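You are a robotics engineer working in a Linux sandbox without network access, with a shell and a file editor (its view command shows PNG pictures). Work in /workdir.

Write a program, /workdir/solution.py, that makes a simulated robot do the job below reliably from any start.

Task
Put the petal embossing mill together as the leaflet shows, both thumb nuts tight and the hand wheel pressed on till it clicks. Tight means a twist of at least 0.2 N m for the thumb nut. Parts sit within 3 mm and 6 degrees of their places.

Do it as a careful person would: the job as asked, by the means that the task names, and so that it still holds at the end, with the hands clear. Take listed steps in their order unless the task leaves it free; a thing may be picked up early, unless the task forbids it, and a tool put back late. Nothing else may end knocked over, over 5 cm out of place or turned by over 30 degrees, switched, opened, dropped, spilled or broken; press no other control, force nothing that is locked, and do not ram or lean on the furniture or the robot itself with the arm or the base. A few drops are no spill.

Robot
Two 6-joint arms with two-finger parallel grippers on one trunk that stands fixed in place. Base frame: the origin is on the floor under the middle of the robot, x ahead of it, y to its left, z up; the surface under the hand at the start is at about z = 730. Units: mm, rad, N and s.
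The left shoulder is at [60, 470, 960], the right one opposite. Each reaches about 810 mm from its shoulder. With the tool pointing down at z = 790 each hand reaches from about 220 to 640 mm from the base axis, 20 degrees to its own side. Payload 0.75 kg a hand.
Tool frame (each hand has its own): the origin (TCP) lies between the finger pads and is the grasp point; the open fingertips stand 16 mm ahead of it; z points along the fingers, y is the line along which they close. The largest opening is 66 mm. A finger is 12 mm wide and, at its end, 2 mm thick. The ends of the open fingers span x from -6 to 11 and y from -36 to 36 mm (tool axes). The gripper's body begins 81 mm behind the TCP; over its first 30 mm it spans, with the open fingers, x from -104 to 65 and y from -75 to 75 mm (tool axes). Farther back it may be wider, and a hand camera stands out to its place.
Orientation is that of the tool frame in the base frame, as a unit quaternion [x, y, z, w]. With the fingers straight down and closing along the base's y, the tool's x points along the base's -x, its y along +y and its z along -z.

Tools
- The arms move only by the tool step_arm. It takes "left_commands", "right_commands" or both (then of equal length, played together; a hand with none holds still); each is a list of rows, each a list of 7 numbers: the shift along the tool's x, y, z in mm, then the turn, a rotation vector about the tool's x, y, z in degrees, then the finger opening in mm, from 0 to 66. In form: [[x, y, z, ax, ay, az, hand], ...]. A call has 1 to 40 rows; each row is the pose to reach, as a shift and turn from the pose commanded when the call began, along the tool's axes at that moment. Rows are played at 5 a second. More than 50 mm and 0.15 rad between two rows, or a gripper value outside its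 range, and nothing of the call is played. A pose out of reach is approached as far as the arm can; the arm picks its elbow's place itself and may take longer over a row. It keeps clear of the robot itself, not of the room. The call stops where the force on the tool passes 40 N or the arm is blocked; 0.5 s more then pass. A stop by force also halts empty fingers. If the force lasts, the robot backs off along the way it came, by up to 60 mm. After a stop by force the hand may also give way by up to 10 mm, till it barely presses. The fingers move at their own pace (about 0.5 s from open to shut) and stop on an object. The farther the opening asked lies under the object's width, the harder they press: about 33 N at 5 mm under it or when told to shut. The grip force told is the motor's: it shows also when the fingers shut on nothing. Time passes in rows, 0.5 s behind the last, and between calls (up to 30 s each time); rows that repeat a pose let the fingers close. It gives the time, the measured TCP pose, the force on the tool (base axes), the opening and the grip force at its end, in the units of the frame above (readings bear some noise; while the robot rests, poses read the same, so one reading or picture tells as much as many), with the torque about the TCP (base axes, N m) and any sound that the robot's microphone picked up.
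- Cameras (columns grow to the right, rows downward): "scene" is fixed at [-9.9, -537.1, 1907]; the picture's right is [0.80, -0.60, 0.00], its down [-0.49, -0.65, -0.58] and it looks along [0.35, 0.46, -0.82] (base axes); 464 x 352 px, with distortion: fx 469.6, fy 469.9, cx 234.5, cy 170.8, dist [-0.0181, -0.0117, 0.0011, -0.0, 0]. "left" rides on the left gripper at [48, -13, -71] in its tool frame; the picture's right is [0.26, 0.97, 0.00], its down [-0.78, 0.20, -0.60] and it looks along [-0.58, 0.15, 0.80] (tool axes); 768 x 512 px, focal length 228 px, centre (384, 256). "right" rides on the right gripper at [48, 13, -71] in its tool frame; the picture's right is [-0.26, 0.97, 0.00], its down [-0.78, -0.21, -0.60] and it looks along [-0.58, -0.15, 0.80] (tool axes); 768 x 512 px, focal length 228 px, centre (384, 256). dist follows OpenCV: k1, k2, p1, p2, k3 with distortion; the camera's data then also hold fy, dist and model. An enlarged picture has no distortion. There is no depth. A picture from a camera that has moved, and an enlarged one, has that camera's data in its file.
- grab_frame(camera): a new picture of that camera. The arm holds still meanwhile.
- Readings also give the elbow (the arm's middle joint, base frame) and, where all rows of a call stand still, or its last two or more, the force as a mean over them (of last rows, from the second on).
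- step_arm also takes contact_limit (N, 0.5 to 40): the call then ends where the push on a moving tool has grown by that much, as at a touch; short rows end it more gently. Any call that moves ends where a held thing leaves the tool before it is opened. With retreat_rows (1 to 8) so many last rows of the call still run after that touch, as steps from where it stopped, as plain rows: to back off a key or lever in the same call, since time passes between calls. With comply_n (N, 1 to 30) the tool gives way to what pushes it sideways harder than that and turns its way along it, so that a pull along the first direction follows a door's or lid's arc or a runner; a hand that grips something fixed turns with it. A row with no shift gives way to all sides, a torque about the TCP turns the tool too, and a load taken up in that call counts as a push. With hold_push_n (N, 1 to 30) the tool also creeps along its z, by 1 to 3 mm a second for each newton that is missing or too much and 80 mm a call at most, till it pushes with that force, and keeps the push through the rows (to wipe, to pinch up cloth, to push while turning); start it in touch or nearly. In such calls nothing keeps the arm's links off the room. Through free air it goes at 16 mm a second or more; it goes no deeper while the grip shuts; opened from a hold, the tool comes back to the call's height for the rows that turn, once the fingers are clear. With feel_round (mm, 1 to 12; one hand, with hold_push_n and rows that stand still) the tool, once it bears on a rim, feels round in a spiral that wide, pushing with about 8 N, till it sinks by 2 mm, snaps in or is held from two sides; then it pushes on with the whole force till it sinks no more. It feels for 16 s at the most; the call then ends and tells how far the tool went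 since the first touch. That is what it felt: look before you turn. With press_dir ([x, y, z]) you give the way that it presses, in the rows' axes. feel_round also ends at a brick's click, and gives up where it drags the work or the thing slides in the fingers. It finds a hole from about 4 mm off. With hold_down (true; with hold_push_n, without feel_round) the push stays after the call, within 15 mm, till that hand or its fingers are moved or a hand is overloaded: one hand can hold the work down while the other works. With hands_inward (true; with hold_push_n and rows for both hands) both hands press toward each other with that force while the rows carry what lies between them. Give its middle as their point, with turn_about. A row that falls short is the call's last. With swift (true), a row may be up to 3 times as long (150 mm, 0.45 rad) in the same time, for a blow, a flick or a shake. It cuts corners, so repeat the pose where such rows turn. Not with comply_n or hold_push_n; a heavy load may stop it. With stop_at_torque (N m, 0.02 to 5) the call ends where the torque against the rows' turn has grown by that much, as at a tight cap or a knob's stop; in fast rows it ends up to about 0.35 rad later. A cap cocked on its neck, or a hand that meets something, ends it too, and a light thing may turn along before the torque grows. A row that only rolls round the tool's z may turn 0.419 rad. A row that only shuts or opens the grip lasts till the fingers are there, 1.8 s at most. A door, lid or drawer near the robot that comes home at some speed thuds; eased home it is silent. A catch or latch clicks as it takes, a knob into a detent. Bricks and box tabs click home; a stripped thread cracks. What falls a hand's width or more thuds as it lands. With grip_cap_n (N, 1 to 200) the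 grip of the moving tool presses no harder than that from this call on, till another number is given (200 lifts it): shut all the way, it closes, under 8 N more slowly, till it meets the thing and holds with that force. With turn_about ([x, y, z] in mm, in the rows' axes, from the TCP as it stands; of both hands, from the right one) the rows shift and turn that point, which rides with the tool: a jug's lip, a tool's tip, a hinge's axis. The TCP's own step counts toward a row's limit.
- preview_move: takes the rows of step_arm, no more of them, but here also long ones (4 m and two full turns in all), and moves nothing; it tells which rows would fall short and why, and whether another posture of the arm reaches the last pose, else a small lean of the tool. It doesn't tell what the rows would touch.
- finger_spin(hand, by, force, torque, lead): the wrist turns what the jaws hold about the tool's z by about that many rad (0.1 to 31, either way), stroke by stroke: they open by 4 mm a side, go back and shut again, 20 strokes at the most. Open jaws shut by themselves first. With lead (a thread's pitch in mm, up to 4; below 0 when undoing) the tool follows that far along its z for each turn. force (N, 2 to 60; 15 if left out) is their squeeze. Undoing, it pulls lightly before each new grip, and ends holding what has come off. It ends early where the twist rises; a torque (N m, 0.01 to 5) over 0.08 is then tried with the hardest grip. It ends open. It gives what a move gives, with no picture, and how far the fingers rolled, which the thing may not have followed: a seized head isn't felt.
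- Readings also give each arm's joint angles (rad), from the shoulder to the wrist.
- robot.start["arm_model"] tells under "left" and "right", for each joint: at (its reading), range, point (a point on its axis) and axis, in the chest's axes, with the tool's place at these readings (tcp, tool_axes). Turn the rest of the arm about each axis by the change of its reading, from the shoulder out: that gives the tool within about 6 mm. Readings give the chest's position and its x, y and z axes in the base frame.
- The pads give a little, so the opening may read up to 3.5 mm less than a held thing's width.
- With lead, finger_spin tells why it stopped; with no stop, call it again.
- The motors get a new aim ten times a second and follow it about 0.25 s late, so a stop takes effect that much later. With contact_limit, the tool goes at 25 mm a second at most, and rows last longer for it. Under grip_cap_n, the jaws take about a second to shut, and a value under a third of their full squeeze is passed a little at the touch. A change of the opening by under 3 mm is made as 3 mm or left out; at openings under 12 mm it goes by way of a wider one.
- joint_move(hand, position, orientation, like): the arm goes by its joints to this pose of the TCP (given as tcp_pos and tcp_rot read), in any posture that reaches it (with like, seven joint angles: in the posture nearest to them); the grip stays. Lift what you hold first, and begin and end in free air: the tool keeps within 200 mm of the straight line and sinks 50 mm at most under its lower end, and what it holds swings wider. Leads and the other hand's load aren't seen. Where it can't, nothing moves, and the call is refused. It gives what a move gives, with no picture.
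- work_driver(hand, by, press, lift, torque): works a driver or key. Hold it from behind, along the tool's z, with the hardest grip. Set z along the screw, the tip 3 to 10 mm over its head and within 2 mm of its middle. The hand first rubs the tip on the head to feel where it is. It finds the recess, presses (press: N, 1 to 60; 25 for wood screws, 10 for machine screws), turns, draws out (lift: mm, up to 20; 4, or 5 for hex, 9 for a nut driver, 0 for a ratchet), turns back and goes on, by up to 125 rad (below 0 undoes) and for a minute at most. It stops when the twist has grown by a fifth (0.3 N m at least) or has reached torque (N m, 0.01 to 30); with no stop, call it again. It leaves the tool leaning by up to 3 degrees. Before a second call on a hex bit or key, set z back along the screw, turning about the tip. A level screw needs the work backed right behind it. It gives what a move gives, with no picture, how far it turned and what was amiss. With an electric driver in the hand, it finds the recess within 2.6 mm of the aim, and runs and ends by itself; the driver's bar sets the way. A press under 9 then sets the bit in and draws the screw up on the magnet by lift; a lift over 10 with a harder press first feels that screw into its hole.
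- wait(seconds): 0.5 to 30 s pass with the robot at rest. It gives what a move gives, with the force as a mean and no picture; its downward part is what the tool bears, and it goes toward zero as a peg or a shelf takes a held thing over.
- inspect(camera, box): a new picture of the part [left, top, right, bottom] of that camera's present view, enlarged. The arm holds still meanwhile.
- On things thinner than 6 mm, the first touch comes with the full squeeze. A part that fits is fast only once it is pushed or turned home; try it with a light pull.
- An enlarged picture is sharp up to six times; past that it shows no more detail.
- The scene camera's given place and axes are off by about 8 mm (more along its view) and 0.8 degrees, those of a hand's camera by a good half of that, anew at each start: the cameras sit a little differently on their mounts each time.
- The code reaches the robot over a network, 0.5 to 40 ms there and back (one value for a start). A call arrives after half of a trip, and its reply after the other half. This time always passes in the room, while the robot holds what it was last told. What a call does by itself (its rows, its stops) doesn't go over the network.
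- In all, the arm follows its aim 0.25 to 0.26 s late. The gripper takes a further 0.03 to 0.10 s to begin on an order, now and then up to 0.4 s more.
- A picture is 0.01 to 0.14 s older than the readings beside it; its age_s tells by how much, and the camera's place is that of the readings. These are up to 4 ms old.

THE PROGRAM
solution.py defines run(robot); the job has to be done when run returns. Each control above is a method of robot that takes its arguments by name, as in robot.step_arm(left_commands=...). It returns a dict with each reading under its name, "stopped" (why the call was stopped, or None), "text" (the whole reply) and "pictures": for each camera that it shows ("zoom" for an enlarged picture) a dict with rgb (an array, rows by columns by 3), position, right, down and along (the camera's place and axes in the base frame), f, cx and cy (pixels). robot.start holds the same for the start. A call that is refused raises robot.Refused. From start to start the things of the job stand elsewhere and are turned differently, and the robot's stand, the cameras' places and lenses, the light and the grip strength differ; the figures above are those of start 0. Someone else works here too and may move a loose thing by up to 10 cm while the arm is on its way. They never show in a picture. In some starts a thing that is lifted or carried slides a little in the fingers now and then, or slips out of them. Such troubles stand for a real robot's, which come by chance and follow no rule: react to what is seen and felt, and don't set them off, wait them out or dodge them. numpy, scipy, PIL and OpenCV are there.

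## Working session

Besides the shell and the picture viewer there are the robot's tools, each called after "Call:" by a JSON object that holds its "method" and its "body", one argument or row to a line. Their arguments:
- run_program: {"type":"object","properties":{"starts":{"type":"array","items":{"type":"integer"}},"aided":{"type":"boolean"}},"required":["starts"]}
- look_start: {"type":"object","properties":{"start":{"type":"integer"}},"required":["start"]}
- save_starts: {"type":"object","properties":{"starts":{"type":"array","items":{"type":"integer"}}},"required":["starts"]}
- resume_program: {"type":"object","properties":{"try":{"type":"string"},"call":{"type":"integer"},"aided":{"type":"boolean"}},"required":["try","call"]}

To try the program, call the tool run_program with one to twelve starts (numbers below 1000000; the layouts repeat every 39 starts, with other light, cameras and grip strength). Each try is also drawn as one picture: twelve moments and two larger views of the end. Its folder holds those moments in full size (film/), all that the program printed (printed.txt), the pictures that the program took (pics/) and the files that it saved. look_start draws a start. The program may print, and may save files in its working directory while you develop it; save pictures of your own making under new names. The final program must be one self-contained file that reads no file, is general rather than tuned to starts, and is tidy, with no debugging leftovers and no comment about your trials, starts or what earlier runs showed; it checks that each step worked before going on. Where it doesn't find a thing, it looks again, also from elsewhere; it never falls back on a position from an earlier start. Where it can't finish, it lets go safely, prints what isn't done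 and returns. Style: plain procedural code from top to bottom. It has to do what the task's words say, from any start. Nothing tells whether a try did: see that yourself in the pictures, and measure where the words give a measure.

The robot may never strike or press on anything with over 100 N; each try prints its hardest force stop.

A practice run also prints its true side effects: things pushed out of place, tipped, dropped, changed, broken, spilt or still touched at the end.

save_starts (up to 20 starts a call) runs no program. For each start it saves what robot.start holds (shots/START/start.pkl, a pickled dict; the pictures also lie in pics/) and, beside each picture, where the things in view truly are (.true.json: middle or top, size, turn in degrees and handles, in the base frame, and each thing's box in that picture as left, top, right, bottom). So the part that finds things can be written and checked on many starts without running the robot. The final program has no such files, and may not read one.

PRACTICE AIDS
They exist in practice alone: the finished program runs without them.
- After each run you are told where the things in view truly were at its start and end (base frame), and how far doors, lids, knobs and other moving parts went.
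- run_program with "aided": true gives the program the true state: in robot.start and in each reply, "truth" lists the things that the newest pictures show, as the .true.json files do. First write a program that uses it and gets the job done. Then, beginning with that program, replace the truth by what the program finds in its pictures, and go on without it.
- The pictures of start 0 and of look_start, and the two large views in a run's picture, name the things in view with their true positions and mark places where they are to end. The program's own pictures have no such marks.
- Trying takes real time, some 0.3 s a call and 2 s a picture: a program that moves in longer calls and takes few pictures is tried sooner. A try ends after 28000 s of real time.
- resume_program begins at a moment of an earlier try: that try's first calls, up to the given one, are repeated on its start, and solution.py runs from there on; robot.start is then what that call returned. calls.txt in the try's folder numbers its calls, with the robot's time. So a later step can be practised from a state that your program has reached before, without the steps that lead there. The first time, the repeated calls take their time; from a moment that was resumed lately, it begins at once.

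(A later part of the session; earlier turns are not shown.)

Call:
{"method": "run_program", "body": {
  "starts": [23,28,29,30,31,32,33,34,35,36,37,38]
}}

```text
start 23: the program ran to its end; ended at 1490 s after 1039 calls; force stops 0; side effects: none; picture: runs/034_start23/film.png
truly, at the start (base frame, mm): rubber roller middle [440.0, 311.0, 763.0], turned 139.0 degrees; brass vein roller middle [440.0, -260.0, 763.0], turned -178.0 degrees; bearing block middle [516.0, 339.0, 755.0], turned 52.0 degrees; pressure block middle [372.0, 157.0, 747.0], turned -58.0 degrees; bearing block middle [452.0, -136.0, 755.0], turned -134.0 degrees; pressure block middle [718.0, -289.0, 739.0], turned -50.0 degrees; bridge plate middle [620.0, 300.0, 753.0], turned -90.0 degrees; feed table middle [651.0, -87.0, 761.0], turned -3.0 degrees; thumb nut middle [353.0, 220.0, 742.0], turned -104.0 degrees; thumb nut middle [679.0, 95.0, 746.0], turned -93.0 degrees; hand wheel middle [600.0, -306.0, 773.0], turned 90.0 degrees; mill frame middle [546.0, 30.0, 806.0], turned -90.0 degrees; purple craft board middle [530.0, 30.0, 751.0], turned -90.0 degrees
truly, at the end (base frame, mm): rubber roller middle [560.0, 19.0, 797.0], turned -2.0 degrees; brass vein roller middle [561.0, 28.0, 833.0], turned -1.0 degrees; bearing block middle [562.0, 90.0, 822.0], turned 89.0 degrees; pressure block middle [562.0, 90.0, 846.0], turned 89.0 degrees; bearing block middle [559.0, -34.0, 822.0], turned 89.0 degrees; pressure block middle [559.0, -34.0, 846.0], turned -91.0 degrees; bridge plate middle [560.0, 27.0, 859.0], turned -92.0 degrees; feed table middle [505.0, 30.0, 801.0], turned 89.0 degrees; thumb nut middle [581.0, 90.0, 870.0], turned -3.0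 degrees; thumb nut middle [540.0, -33.0, 870.0], turned -89.0 degrees; hand wheel middle [558.0, -63.0, 797.0], turned -1.0 degrees
DONE

start 28: the program ran to its end; ended at 1598 s after 1015 calls; force stops 0; side effects: none; picture: runs/034_start28/film.png
truly, at the start (base frame, mm): rubber roller middle [390.0, 360.0, 763.0], turned 135.0 degrees; brass vein roller middle [390.0, -210.0, 763.0], turned 177.0 degrees; bearing block middle [289.0, 347.0, 739.0], turned -86.0 degrees; pressure block middle [634.0, 350.0, 747.0], turned 115.0 degrees; bearing block middle [339.0, -202.0, 755.0], turned -111.0 degrees; pressure block middle [594.0, 20.0, 747.0], turned 5.0 degrees; bridge plate middle [570.0, 350.0, 753.0], turned -90.0 degrees; feed table middle [527.0, -84.0, 761.0], turned 88.0 degrees; thumb nut middle [587.0, 217.0, 746.0], turned -29.0 degrees; thumb nut middle [497.0, -174.0, 746.0], turned 122.0 degrees; hand wheel middle [550.0, -256.0, 773.0], turned 90.0 degrees; mill frame middle [496.0, 80.0, 806.0], turned -90.0 degrees; purple craft board middle [480.0, 80.0, 751.0], turned -90.0 degrees
truly, at the end (base frame, mm): rubber roller middle [511.0, 70.0, 797.0], turned 129.0 degrees; brass vein roller middle [511.0, 78.0, 833.0], turned -1.0 degrees; bearing block middle [513.0, 140.0, 822.0], turned -91.0 degrees; pressure block middle [512.0, 140.0, 846.0], turned 89.0 degrees; bearing block middle [511.0, 17.0, 822.0], turned -91.0 degrees; bridge plate middle [511.0, 78.0, 859.0], turned -91.0 degrees; feed table middle [455.0, 79.0, 801.0], turned -91.0 degrees; thumb nut middle [531.0, 140.0, 870.0], turned -43.0 degrees; thumb nut middle [492.0, 17.0, 870.0], turned 172.0 degrees; hand wheel middle [510.0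, -13.0, 797.0], turned -1.0 degrees; teal painting shirt middle [572.0, -679.0, 762.0], its own corners (two of the hem, then the upper outer ends) [[651.0, -675.0, 731.0], [579.0, -683.0, 731.0], [523.0, -581.0, 731.0], [627.0, -756.0, 731.0]], the middle of its top edge [488.0, -657.0, 735.0], 20% lying open
DONE

start 29: the program ran to its end; ended at 1385 s after 900 calls; force stops 0; side effects: none; picture: runs/034_start29/film.png
truly, at the start (base frame, mm): rubber roller middle [390.0, 361.0, 763.0], turned 114.0 degrees; brass vein roller middle [390.0, -210.0, 763.0], turned 174.0 degrees; bearing block middle [534.0, 218.0, 755.0], turned 17.0 degrees; pressure block middle [361.0, 129.0, 747.0], turned 154.0 degrees; bearing block middle [313.0, 11.0, 755.0], turned -39.0 degrees; pressure block middle [287.0, -137.0, 739.0], turned -20.0 degrees; bridge plate middle [570.0, 350.0, 753.0], turned -90.0 degrees; feed table middle [556.0, -91.0, 761.0], turned 38.0 degrees; thumb nut middle [402.0, 205.0, 746.0], turned -105.0 degrees; thumb nut middle [317.0, -204.0, 746.0], turned 150.0 degrees; hand wheel middle [550.0, -256.0, 773.0], turned 90.0 degrees; mill frame middle [496.0, 80.0, 806.0], turned -90.0 degrees; purple craft board middle [480.0, 80.0, 751.0], turned -90.0 degrees
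truly, at the end (base frame, mm): rubber roller middle [511.0, 73.0, 797.0], turned 2.0 degrees; brass vein roller middle [511.0, 82.0, 833.0], turned 2.0 degrees; bearing block middle [509.0, 143.0, 822.0], turned 92.0 degrees; pressure block middle [509.0, 143.0, 846.0], turned 92.0 degrees; bearing block middle [513.0, 19.0, 822.0], turned 92.0 degrees; pressure block middle [513.0, 19.0, 846.0], turned 92.0 degrees; bridge plate middle [512.0, 81.0, 859.0], turned 92.0 degrees; feed table middle [455.0, 79.0, 801.0], turned 91.0 degrees; thumb nut middle [528.0, 144.0, 870.0], turned -18.0 degrees; thumb nut middle [494.0, 19.0, 870.0], turned -98.0 degrees; hand wheel middle [514.0, -10.0, 797.0], turned 2.0 degrees; teal painting shirt middle [572.0, -679.0, 762.0], its own corners (two of the hem, then the upper outer ends) [[651.0, -674.0, 731.0], [579.0, -683.0, 731.0], [523.0, -581.0, 731.0], [627.0, -756.0, 731.0]], the middle of its top edge [488.0, -657.0, 735.0], 20% lying open
DONE

start 30: the program ran to its end; ended at 1402 s after 965 calls; force stops 0; side effects: none; picture: runs/034_start30/film.png
truly, at the start (base frame, mm): rubber roller middle [440.0, 310.0, 763.0], turned 127.0 degrees; brass vein roller middle [440.0, -260.0, 763.0], turned 177.0 degrees; bearing block middle [373.0, 141.0, 755.0], turned -99.0 degrees; pressure block middle [440.0, 76.0, 747.0], turned -31.0 degrees; bearing block middle [687.0, -279.0, 755.0], turned -78.0 degrees; pressure block middle [486.0, -300.0, 747.0], turned 46.0 degrees; bridge plate middle [620.0, 300.0, 753.0], turned -90.0 degrees; feed table middle [660.0, 61.0, 761.0], turned 57.0 degrees; thumb nut middle [366.0, -45.0, 746.0], turned 56.0 degrees; thumb nut middle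 [570.0, -126.0, 746.0], turned -96.0 degrees; hand wheel middle [600.0, -306.0, 773.0], turned 90.0 degrees; mill frame middle [546.0, 30.0, 806.0], turned -90.0 degrees; purple craft board middle [530.0, 30.0, 751.0], turned -90.0 degrees
truly, at the end (base frame, mm): rubber roller middle [560.0, 20.0, 797.0], turned -1.0 degrees; brass vein roller middle [560.0, 29.0, 833.0], turned -1.0 degrees; bearing block middle [561.0, 91.0, 822.0], turned -91.0 degrees; pressure block middle [561.0, 91.0, 846.0], turned -91.0 degrees; bearing block middle [560.0, -33.0, 822.0], turned -91.0 degrees; pressure block middle [560.0, -33.0, 846.0], turned -91.0 degrees; bridge plate middle [561.0, 28.0, 859.0], turned -91.0 degrees; feed table middle [504.0, 30.0, 801.0], turned -91.0 degrees; thumb nut middle [580.0, 91.0, 870.0], turned 44.0 degrees; thumb nut middle [541.0, -33.0, 870.0], turned -152.0 degrees; hand wheel middle [559.0, -62.0, 797.0], turned -1.0 degrees
DONE

start 31: the program ran to its end; ended at 1185 s after 742 calls; force stops 0; side effects: none; picture: runs/034_start31/film.png
truly, at the start (base frame, mm): rubber roller middle [290.0, 360.0, 763.0], turned 131.0 degrees; brass vein roller middle [290.0, -210.0, 763.0], turned -177.0 degrees; bearing block middle [494.0, 152.0, 755.0], turned 86.0 degrees; pressure block middle [460.0, 243.0, 747.0], turned -76.0 degrees; bearing block middle [363.0, 187.0, 755.0], turned 64.0 degrees; pressure block middle [256.0, -107.0, 747.0], turned 165.0 degrees; bridge plate middle [470.0, 350.0, 753.0], turned -90.0 degrees; feed table middle [466.0, -100.0, 761.0], turned -170.0 degrees; thumb nut middle [379.0, 346.0, 746.0], turned 22.0 degrees; thumb nut middle [293.0, 0.0, 746.0], turned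 143.0 degrees; hand wheel middle [450.0, -256.0, 773.0], turned 90.0 degrees; mill frame middle [396.0, 80.0, 806.0], turned -90.0 degrees; purple craft board middle [380.0, 80.0, 751.0], turned -90.0 degrees; embossing mill leaflet middle [687.0, -6.0, 863.0], turned -97.0 degrees
truly, at the end (base frame, mm): rubber roller middle [409.0, 72.0, 797.0], turned 0.0 degrees; brass vein roller middle [408.0, 82.0, 833.0], turned 0.0 degrees; bearing block middle [409.0, 20.0, 822.0], turned -90.0 degrees; pressure block middle [408.0, 144.0, 846.0], turned -90.0 degrees; bearing block middle [408.0, 144.0, 822.0], turned 90.0 degrees; pressure block middle [409.0, 20.0, 846.0], turned -90.0 degrees; bridge plate middle [409.0, 81.0, 859.0], turned -90.0 degrees; feed table middle [353.0, 81.0, 801.0], turned 90.0 degrees; thumb nut middle [428.0, 143.0, 870.0], turned -42.0 degrees; thumb nut middle [390.0, 19.0, 870.0], turned 112.0 degrees; hand wheel middle [409.0, -10.0, 797.0], turned 0.0 degrees; teal painting shirt middle [472.0, -679.0, 762.0], its own corners (two of the hem, then the upper outer ends) [[551.0, -675.0, 731.0], [479.0, -683.0, 731.0], [423.0, -581.0, 731.0], [527.0, -756.0, 731.0]], the middle of its top edge [388.0, -657.0, 735.0], 20% lying open; mill frame middle [395.0, 81.0, 806.0], turned -90.0 degrees
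DONE

start 32: the program ran to its end; ended at 1267 s after 841 calls; force stops 0; side effects: none; picture: runs/034_start32/film.png
truly, at the start (base frame, mm): rubber roller middle [390.0, 360.0, 763.0], turned 111.0 degrees; brass vein roller middle [390.0, -210.0, 763.0], turned 172.0 degrees; bearing block middle [355.0, 161.0, 755.0], turned -30.0 degrees; pressure block middle [631.0, 372.0, 747.0], turned 114.0 degrees; bearing block middle [413.0, 222.0, 755.0], turned -143.0 degrees; pressure block middle [316.0, -241.0, 747.0], turned 152.0 degrees; bridge plate middle [570.0, 350.0, 753.0], turned -90.0 degrees; feed table middle [539.0, -89.0, 761.0], turned 0.0 degrees; thumb nut middle [360.0, 80.0, 746.0], turned 109.0 degrees; thumb nut middle [338.0, -114.0, 746.0], turned 90.0 degrees; hand wheel middle [550.0, -256.0, 773.0], turned 90.0 degrees; mill frame middle [496.0, 80.0, 806.0], turned -90.0 degrees; purple craft board middle [480.0, 80.0, 751.0], turned -90.0 degrees
truly, at the end (base frame, mm): rubber roller middle [511.0, 70.0, 797.0], turned 0.0 degrees; bearing block middle [511.0, 17.0, 822.0], turned -90.0 degrees; bearing block middle [512.0, 141.0, 822.0], turned -90.0 degrees; bridge plate middle [511.0, 78.0, 859.0], turned 90.0 degrees; feed table middle [455.0, 79.0, 801.0], turned -90.0 degrees; thumb nut middle [530.0, 141.0, 870.0], turned 100.0 degrees; thumb nut middle [492.0, 17.0, 870.0], turned 77.0 degrees; hand wheel middle [510.0, -12.0, 797.0], turned 0.0 degrees; teal painting shirt middle [572.0, -679.0, 762.0], its own corners (two of the hem, then the upper outer ends) [[651.0, -675.0, 731.0], [579.0, -683.0, 731.0], [523.0, -581.0, 731.0], [627.0, -756.0, 731.0]], the middle of its top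 edge [488.0, -657.0, 735.0], 20% lying open
DONE

start 33: the program ran to its end; ended at 1235 s after 800 calls; force stops 0; side effects: none; picture: runs/034_start33/film.png
truly, at the start (base frame, mm): rubber roller middle [340.0, 310.0, 763.0], turned 127.0 degrees; brass vein roller middle [340.0, -260.0, 763.0], turned -176.0 degrees; bearing block middle [411.0, 343.0, 755.0], turned -158.0 degrees; pressure block middle [582.0, 55.0, 747.0], turned -132.0 degrees; bearing block middle [284.0, 44.0, 755.0], turned 179.0 degrees; pressure block middle [570.0, -292.0, 747.0], turned 112.0 degrees; bridge plate middle [520.0, 300.0, 753.0], turned -90.0 degrees; feed table middle [566.0, -11.0, 761.0], turned 11.0 degrees; thumb nut middle [308.0, -55.0, 746.0], turned 80.0 degrees; thumb nut middle [347.0, 166.0, 746.0], turned 56.0 degrees; hand wheel middle [500.0, -306.0, 773.0], turned 90.0 degrees; mill frame middle [446.0, 30.0, 806.0], turned -90.0 degrees; purple craft board middle [430.0, 30.0, 751.0], turned -90.0 degrees; embossing mill leaflet middle [730.0, 164.0, 863.0], turned -92.0 degrees
truly, at the end (base frame, mm): rubber roller middle [459.0, 19.0, 797.0], turned -1.0 degrees; brass vein roller middle [459.0, 28.0, 833.0], turned -1.0 degrees; bearing block middle [460.0, 90.0, 822.0], turned -91.0 degrees; pressure block middle [461.0, 90.0, 846.0], turned -91.0 degrees; bearing block middle [458.0, -34.0, 822.0], turned 89.0 degrees; pressure block middle [458.0, -34.0, 846.0], turned 89.0 degrees; bridge plate middle [459.0, 27.0, 859.0], turned 88.0 degrees; feed table middle [403.0, 30.0, 801.0], turned 88.0 degrees; thumb nut middle [439.0, -33.0, 870.0], turned 36.0 degrees; thumb nut middle [480.0, 90.0, 870.0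], turned 32.0 degrees; hand wheel middle [457.0, -63.0, 797.0], turned -1.0 degrees; teal painting shirt middle [522.0, -729.0, 762.0], its own corners (two of the hem, then the upper outer ends) [[601.0, -725.0, 731.0], [529.0, -733.0, 731.0], [473.0, -631.0, 731.0], [577.0, -806.0, 731.0]], the middle of its top edge [438.0, -707.0, 735.0], 20% lying open
DONE

start 34: the program ran to its end; ended at 1082 s after 712 calls; force stops 0; side effects: none; picture: runs/034_start34/film.png
truly, at the start (base frame, mm): rubber roller middle [290.0, 461.0, 763.0], turned 133.0 degrees; brass vein roller middle [290.0, -110.0, 763.0], turned -179.0 degrees; bearing block middle [351.0, 517.0, 755.0], turned -25.0 degrees; pressure block middle [227.0, 541.0, 747.0], turned 146.0 degrees; bearing block middle [218.0, 33.0, 755.0], turned -110.0 degrees; pressure block middle [247.0, -148.0, 747.0], turned 161.0 degrees; bridge plate middle [470.0, 450.0, 753.0], turned -90.0 degrees; feed table middle [515.0, 27.0, 761.0], turned -16.0 degrees; thumb nut middle [524.0, 234.0, 746.0], turned -158.0 degrees; thumb nut middle [257.0, 162.0, 746.0], turned -47.0 degrees; hand wheel middle [450.0, -156.0, 773.0], turned 90.0 degrees; mill frame middle [396.0, 180.0, 806.0], turned -90.0 degrees; purple craft board middle [380.0, 180.0, 751.0], turned -90.0 degrees
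truly, at the end (base frame, mm): rubber roller middle [407.0, 172.0, 797.0], turned -1.0 degrees; brass vein roller middle [407.0, 181.0, 833.0], turned -1.0 degrees; bearing block middle [408.0, 243.0, 822.0], turned -91.0 degrees; pressure block middle [408.0, 243.0, 846.0], turned 89.0 degrees; bearing block middle [406.0, 119.0, 822.0], turned 89.0 degrees; bridge plate middle [407.0, 180.0, 859.0], turned 89.0 degrees; feed table middle [351.0, 181.0, 801.0], turned 89.0 degrees; thumb nut middle [427.0, 243.0, 870.0], turned -176.0 degrees; thumb nut middle [387.0, 119.0, 870.0], turned -84.0 degrees; hand wheel middle [406.0, 90.0, 797.0], turned -1.0 degrees; teal painting shirt middle [472.0, -579.0, 762.0], its own corners (two of the hem, then the upper outer ends) [[551.0, -574.0, 731.0], [479.0, -583.0, 731.0], [423.0, -481.0, 731.0], [527.0, -656.0, 731.0]], the middle of its top edge [388.0, -557.0, 735.0], 20% lying open; mill frame middle [393.0, 181.0, 806.0], turned -91.0 degrees; purple craft board middle [380.0, 180.0, 751.0], turned -90.0 degrees; embossing mill leaflet middle [701.0, 280.0, 863.0], turned -89.0 degrees
DONE

start 35: the program ran to its end; ended at 1471 s after 824 calls; force stops 1, the hardest at 40 N; side effects: none; picture: runs/034_start35/film.png
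truly, at the start (base frame, mm): rubber roller middle [290.0, 360.0, 763.0], turned 137.0 degrees; brass vein roller middle [290.0, -210.0, 763.0], turned -177.0 degrees; bearing block middle [547.0, 138.0, 755.0], turned 82.0 degrees; bearing block middle [545.0, -211.0, 755.0], turned -29.0 degrees; pressure block middle [236.0, 117.0, 747.0], turned 164.0 degrees; bridge plate middle [470.0, 350.0, 753.0], turned -90.0 degrees; feed table middle [449.0, -46.0, 761.0], turned -179.0 degrees; thumb nut middle [454.0, 242.0, 746.0], turned -174.0 degrees; thumb nut middle [297.0, 208.0, 746.0], turned 40.0 degrees; hand wheel middle [450.0, -256.0, 773.0], turned 90.0 degrees; mill frame middle [396.0, 80.0, 806.0], turned -90.0 degrees; purple craft board middle [380.0, 80.0, 751.0], turned -90.0 degrees; embossing mill leaflet middle [712.0, 136.0, 863.0], turned -86.0 degrees
truly, at the end (base frame, mm): rubber roller middle [410.0, 72.0, 797.0], turned 1.0 degrees; brass vein roller middle [410.0, 81.0, 833.0], turned 1.0 degrees; bearing block middle [411.0, 19.0, 822.0], turned -89.0 degrees; pressure block middle [411.0, 19.0, 846.0], turned -89.0 degrees; bridge plate middle [409.0, 81.0, 859.0], turned -89.0 degrees; feed table middle [463.0, -15.0, 764.0], turned -175.0 degrees; thumb nut middle [428.0, 144.0, 870.0], turned 162.0 degrees; thumb nut middle [392.0, 19.0, 870.0], turned 31.0 degrees; hand wheel middle [412.0, -10.0, 797.0], turned 1.0 degrees; mill frame middle [396.0, 81.0, 806.0], turned -89.0 degrees; purple craft board middle [380.0, 80.0, 751.0], turned -90.0 degrees; embossing mill leaflet middle [712.0, 136.0, 863.0], turned -86.0 degrees; teal painting shirt middle [472.0, -679.0, 762.0], its own corners (two of the hem, then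 the upper outer ends) [[551.0, -675.0, 731.0], [479.0, -683.0, 731.0], [423.0, -581.0, 731.0], [527.0, -756.0, 731.0]], the middle of its top edge [388.0, -657.0, 735.0], 20% lying open
GAVE UP the left arm has no free way

start 36: the program ran to its end; ended at 2180 s after 1099 calls; force stops 0; side effects: none; picture: runs/034_start36/film.png
truly, at the start (base frame, mm): rubber roller middle [340.0, 411.0, 763.0], turned 121.0 degrees; brass vein roller middle [340.0, -160.0, 763.0], turned 173.0 degrees; bearing block middle [302.0, 249.0, 755.0], turned -171.0 degrees; pressure block middle [536.0, 81.0, 747.0], turned 89.0 degrees; bearing block middle [566.0, -254.0, 755.0], turned 179.0 degrees; pressure block middle [497.0, -100.0, 747.0], turned -70.0 degrees; bridge plate middle [520.0, 400.0, 753.0], turned -90.0 degrees; feed table middle [293.0, 112.0, 761.0], turned -46.0 degrees; thumb nut middle [539.0, 219.0, 746.0], turned 2.0 degrees; thumb nut middle [379.0, -264.0, 746.0], turned -2.0 degrees; hand wheel middle [500.0, -206.0, 773.0], turned 90.0 degrees; mill frame middle [446.0, 130.0, 806.0], turned -90.0 degrees; purple craft board middle [430.0, 130.0, 751.0], turned -90.0 degrees
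truly, at the end (base frame, mm): rubber roller middle [459.0, 122.0, 797.0], turned 1.0 degrees; brass vein roller middle [460.0, 132.0, 833.0], turned 1.0 degrees; bearing block middle [458.0, 193.0, 822.0], turned -89.0 degrees; pressure block middle [458.0, 193.0, 846.0], turned -89.0 degrees; bearing block middle [461.0, 69.0, 822.0], turned 91.0 degrees; bridge plate middle [459.0, 131.0, 859.0], turned -89.0 degrees; feed table middle [417.0, 128.0, 791.0], turned -89.0 degrees; thumb nut middle [477.0, 194.0, 870.0], turned 30.0 degrees; thumb nut middle [442.0, 69.0, 870.0], turned 154.0 degrees; hand wheel middle [461.0, 40.0, 797.0], turned 1.0 degrees; teal painting shirt middle [522.0, -629.0, 762.0], its own corners (two of the hem, then the upper outer ends) [[601.0, -624.0, 731.0], [529.0, -633.0, 731.0], [473.0, -531.0, 731.0], [577.0, -706.0, 731.0]], the middle of its top edge [438.0, -607.0, 735.0], 20% lying open; mill frame middle [445.0, 131.0, 806.0], turned -89.0 degrees; purple craft board middle [430.0, 130.0, 751.0], turned -90.0 degrees
GAVE UP no feed table is to be found

start 37: the program ran to its end; ended at 1060 s after 796 calls; force stops 0; side effects: none; picture: runs/034_start37/film.png
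truly, at the start (base frame, mm): rubber roller middle [440.0, 411.0, 763.0], turned 113.0 degrees; brass vein roller middle [440.0, -160.0, 763.0], turned 168.0 degrees; bearing block middle [648.0, 255.0, 755.0], turned -75.0 degrees; pressure block middle [343.0, 394.0, 739.0], turned 158.0 degrees; bearing block middle [365.0, -221.0, 755.0], turned -62.0 degrees; pressure block middle [370.0, -119.0, 747.0], turned 135.0 degrees; bridge plate middle [620.0, 400.0, 753.0], turned -90.0 degrees; feed table middle [546.0, -120.0, 761.0], turned -180.0 degrees; thumb nut middle [351.0, 324.0, 741.0], turned 73.0 degrees; thumb nut middle [373.0, -48.0, 746.0], turned -51.0 degrees; hand wheel middle [600.0, -206.0, 773.0], turned 90.0 degrees; mill frame middle [546.0, 130.0, 806.0], turned -90.0 degrees; purple craft board middle [530.0, 130.0, 751.0], turned -90.0 degrees
truly, at the end (base frame, mm): rubber roller middle [560.0, 120.0, 797.0], turned 169.0 degrees; brass vein roller middle [560.0, 129.0, 833.0], turned 0.0 degrees; bearing block middle [561.0, 192.0, 822.0], turned -90.0 degrees; bearing block middle [561.0, 68.0, 822.0], turned 90.0 degrees; pressure block middle [561.0, 68.0, 846.0], turned -90.0 degrees; bridge plate middle [561.0, 129.0, 859.0], turned -90.0 degrees; feed table middle [546.0, -120.0, 761.0], turned -180.0 degrees; thumb nut middle [579.0, 192.0, 870.0], turned 156.0 degrees; thumb nut middle [373.0, -48.0, 746.0], turned -51.0 degrees; hand wheel middle [600.0, -206.0, 773.0], turned 90.0 degrees; teal painting shirt middle [622.0, -629.0, 762.0], its own corners (two of the hem, then the upper outer ends) [[701.0, -624.0, 731.0], [629.0, -633.0, 731.0], [573.0, -531.0, 731.0], [677.0, -706.0, 731.0]], the middle of its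 top edge [538.0, -607.0, 735.0], 20% lying open
GAVE UP a place is out of sight

start 38: the program ran to its end; ended at 1214 s after 807 calls; force stops 0; side effects: none; picture: runs/034_start38/film.png
truly, at the start (base frame, mm): rubber roller middle [390.0, 361.0, 763.0], turned 133.0 degrees; brass vein roller middle [390.0, -210.0, 763.0], turned 179.0 degrees; bearing block middle [632.0, 391.0, 755.0], turned 54.0 degrees; pressure block middle [334.0, 16.0, 747.0], turned 38.0 degrees; bearing block middle [564.0, 218.0, 755.0], turned -37.0 degrees; pressure block middle [441.0, -25.0, 747.0], turned -94.0 degrees; bridge plate middle [570.0, 350.0, 753.0], turned -90.0 degrees; feed table middle [628.0, -266.0, 761.0], turned 77.0 degrees; thumb nut middle [441.0, 252.0, 746.0], turned 13.0 degrees; thumb nut middle [301.0, -99.0, 739.0], turned 60.0 degrees; hand wheel middle [550.0, -256.0, 773.0], turned 90.0 degrees; mill frame middle [496.0, 80.0, 806.0], turned -90.0 degrees; purple craft board middle [480.0, 80.0, 751.0], turned -90.0 degrees
truly, at the end (base frame, mm): rubber roller middle [511.0, 71.0, 797.0], turned 2.0 degrees; brass vein roller middle [511.0, 79.0, 833.0], turned 2.0 degrees; bearing block middle [509.0, 141.0, 822.0], turned 92.0 degrees; pressure block middle [508.0, 141.0, 846.0], turned 92.0 degrees; bearing block middle [513.0, 17.0, 822.0], turned 92.0 degrees; pressure block middle [513.0, 17.0, 846.0], turned -88.0 degrees; bridge plate middle [510.0, 79.0, 859.0], turned 92.0 degrees; feed table middle [455.0, 77.0, 801.0], turned -88.0 degrees; thumb nut middle [527.0, 142.0, 870.0], turned 176.0 degrees; thumb nut middle [494.0, 17.0, 870.0], turned -75.0 degrees; hand wheel middle [513.0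, -11.0, 797.0], turned 2.0 degrees; teal painting shirt middle [572.0, -679.0, 762.0], its own corners (two of the hem, then the upper outer ends) [[651.0, -674.0, 731.0], [579.0, -683.0, 731.0], [523.0, -581.0, 731.0], [627.0, -756.0, 731.0]], the middle of its top edge [488.0, -657.0, 735.0], 20% lying open
DONE
```

```bash
cd /workdir; ls; ls runs | tail -30; wc -l src/*.py
```

```text
__pycache__
build.sh
build_final.sh
dev
pics
runs
shots
solution.py
src
start0
030_start6
030_start7
030_start8
030_start9
031_start13
031_start20
031_start21
031_start22
031_start23
031_start24
031_start25
031_start26
031_start27
031_start28
031_start47
031_start8
032_start23
033_start28
034_start23
034_start28
034_start29
034_start30
034_start31
034_start32
034_start33
034_start34
034_start35
034_start36
034_start37
034_start38
   152 src/a_geom.py
   257 src/b_models.py
   184 src/c_vision.py
   302 src/d_motion.py
   416 src/e_world.py
   264 src/f_plan.py
   389 src/g_steps.py
   115 src/h_finish.py
    54 src/y_debug.py
    40 src/z_exp10.py
    26 src/z_exp11.py
    45 src/z_exp12.py
    38 src/z_exp4.py
    41 src/z_exp5.py
    39 src/z_exp6.py
    65 src/z_exp7.py
    45 src/z_exp8.py
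    26 src/z_exp9.py
    15 src/z_final.py
    23 src/z_test1.py
    23 src/z_test2.py
    23 src/z_test3.py
  2582 total
```

```bash
cd /workdir; for n in 35 36 37; do echo "=== $n"; grep -n "TROUBLE\|GAVE" runs/034_start$n/log.txt | cut -c1-200; done
```

```text
=== 35
826:[1161.3  2198] TROUBLE the feed table is not where it was
861:[1413.8  2583] TROUBLE the left arm was stopped: stopped in row 3 (left hand): the force on the tool passed its limit at 40 N (the readings are from after the stop); the commanded pose is now the 
863:[1414.8  2589] TROUBLE the left arm has no free way
865:[1421.4  2601] TROUBLE the left arm has no free way
867:[1427.9  2612] TROUBLE the left arm has no free way
869:[1434.6  2624] TROUBLE the left arm has no free way
871:[1441.2  2636] TROUBLE the left arm has no free way
873:[1447.8  2647] TROUBLE the left arm has no free way
874:[1447.8  2647] GAVE UP the left arm has no free way
=== 36
879:[1229.7  2339] TROUBLE the feed table is not where it was
885:[1243.4  2355] TROUBLE the feed table lies differently now
955:[1301.1  2494] TROUBLE the feed table does not sit right
959:[1306.6  2504] TROUBLE the feed table is not where it was
962:[1521.8  2758] TROUBLE no feed table is to be found
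965:[1739.4  3027] TROUBLE no feed table is to be found
968:[1955.3  3266] TROUBLE no feed table is to be found
971:[2170.9  3508] TROUBLE no feed table is to be found
972:[2170.9  3508] GAVE UP no feed table is to be found
=== 37
568:[ 705.3  1123] TROUBLE the thumb nut lies differently now
642:[ 777.5  1261] TROUBLE the thumb nut does not sit right
694:[ 810.4  1325] TROUBLE a place is out of sight
751:[ 854.0  1417] TROUBLE a place is out of sight
807:[ 903.1  1525] TROUBLE a place is out of sight
863:[ 952.6  1621] TROUBLE a place is out of sight
919:[1001.8  1712] TROUBLE a place is out of sight
976:[1052.9  1810] TROUBLE a place is out of sight
977:[1052.9  1810] GAVE UP a place is out of sight
```

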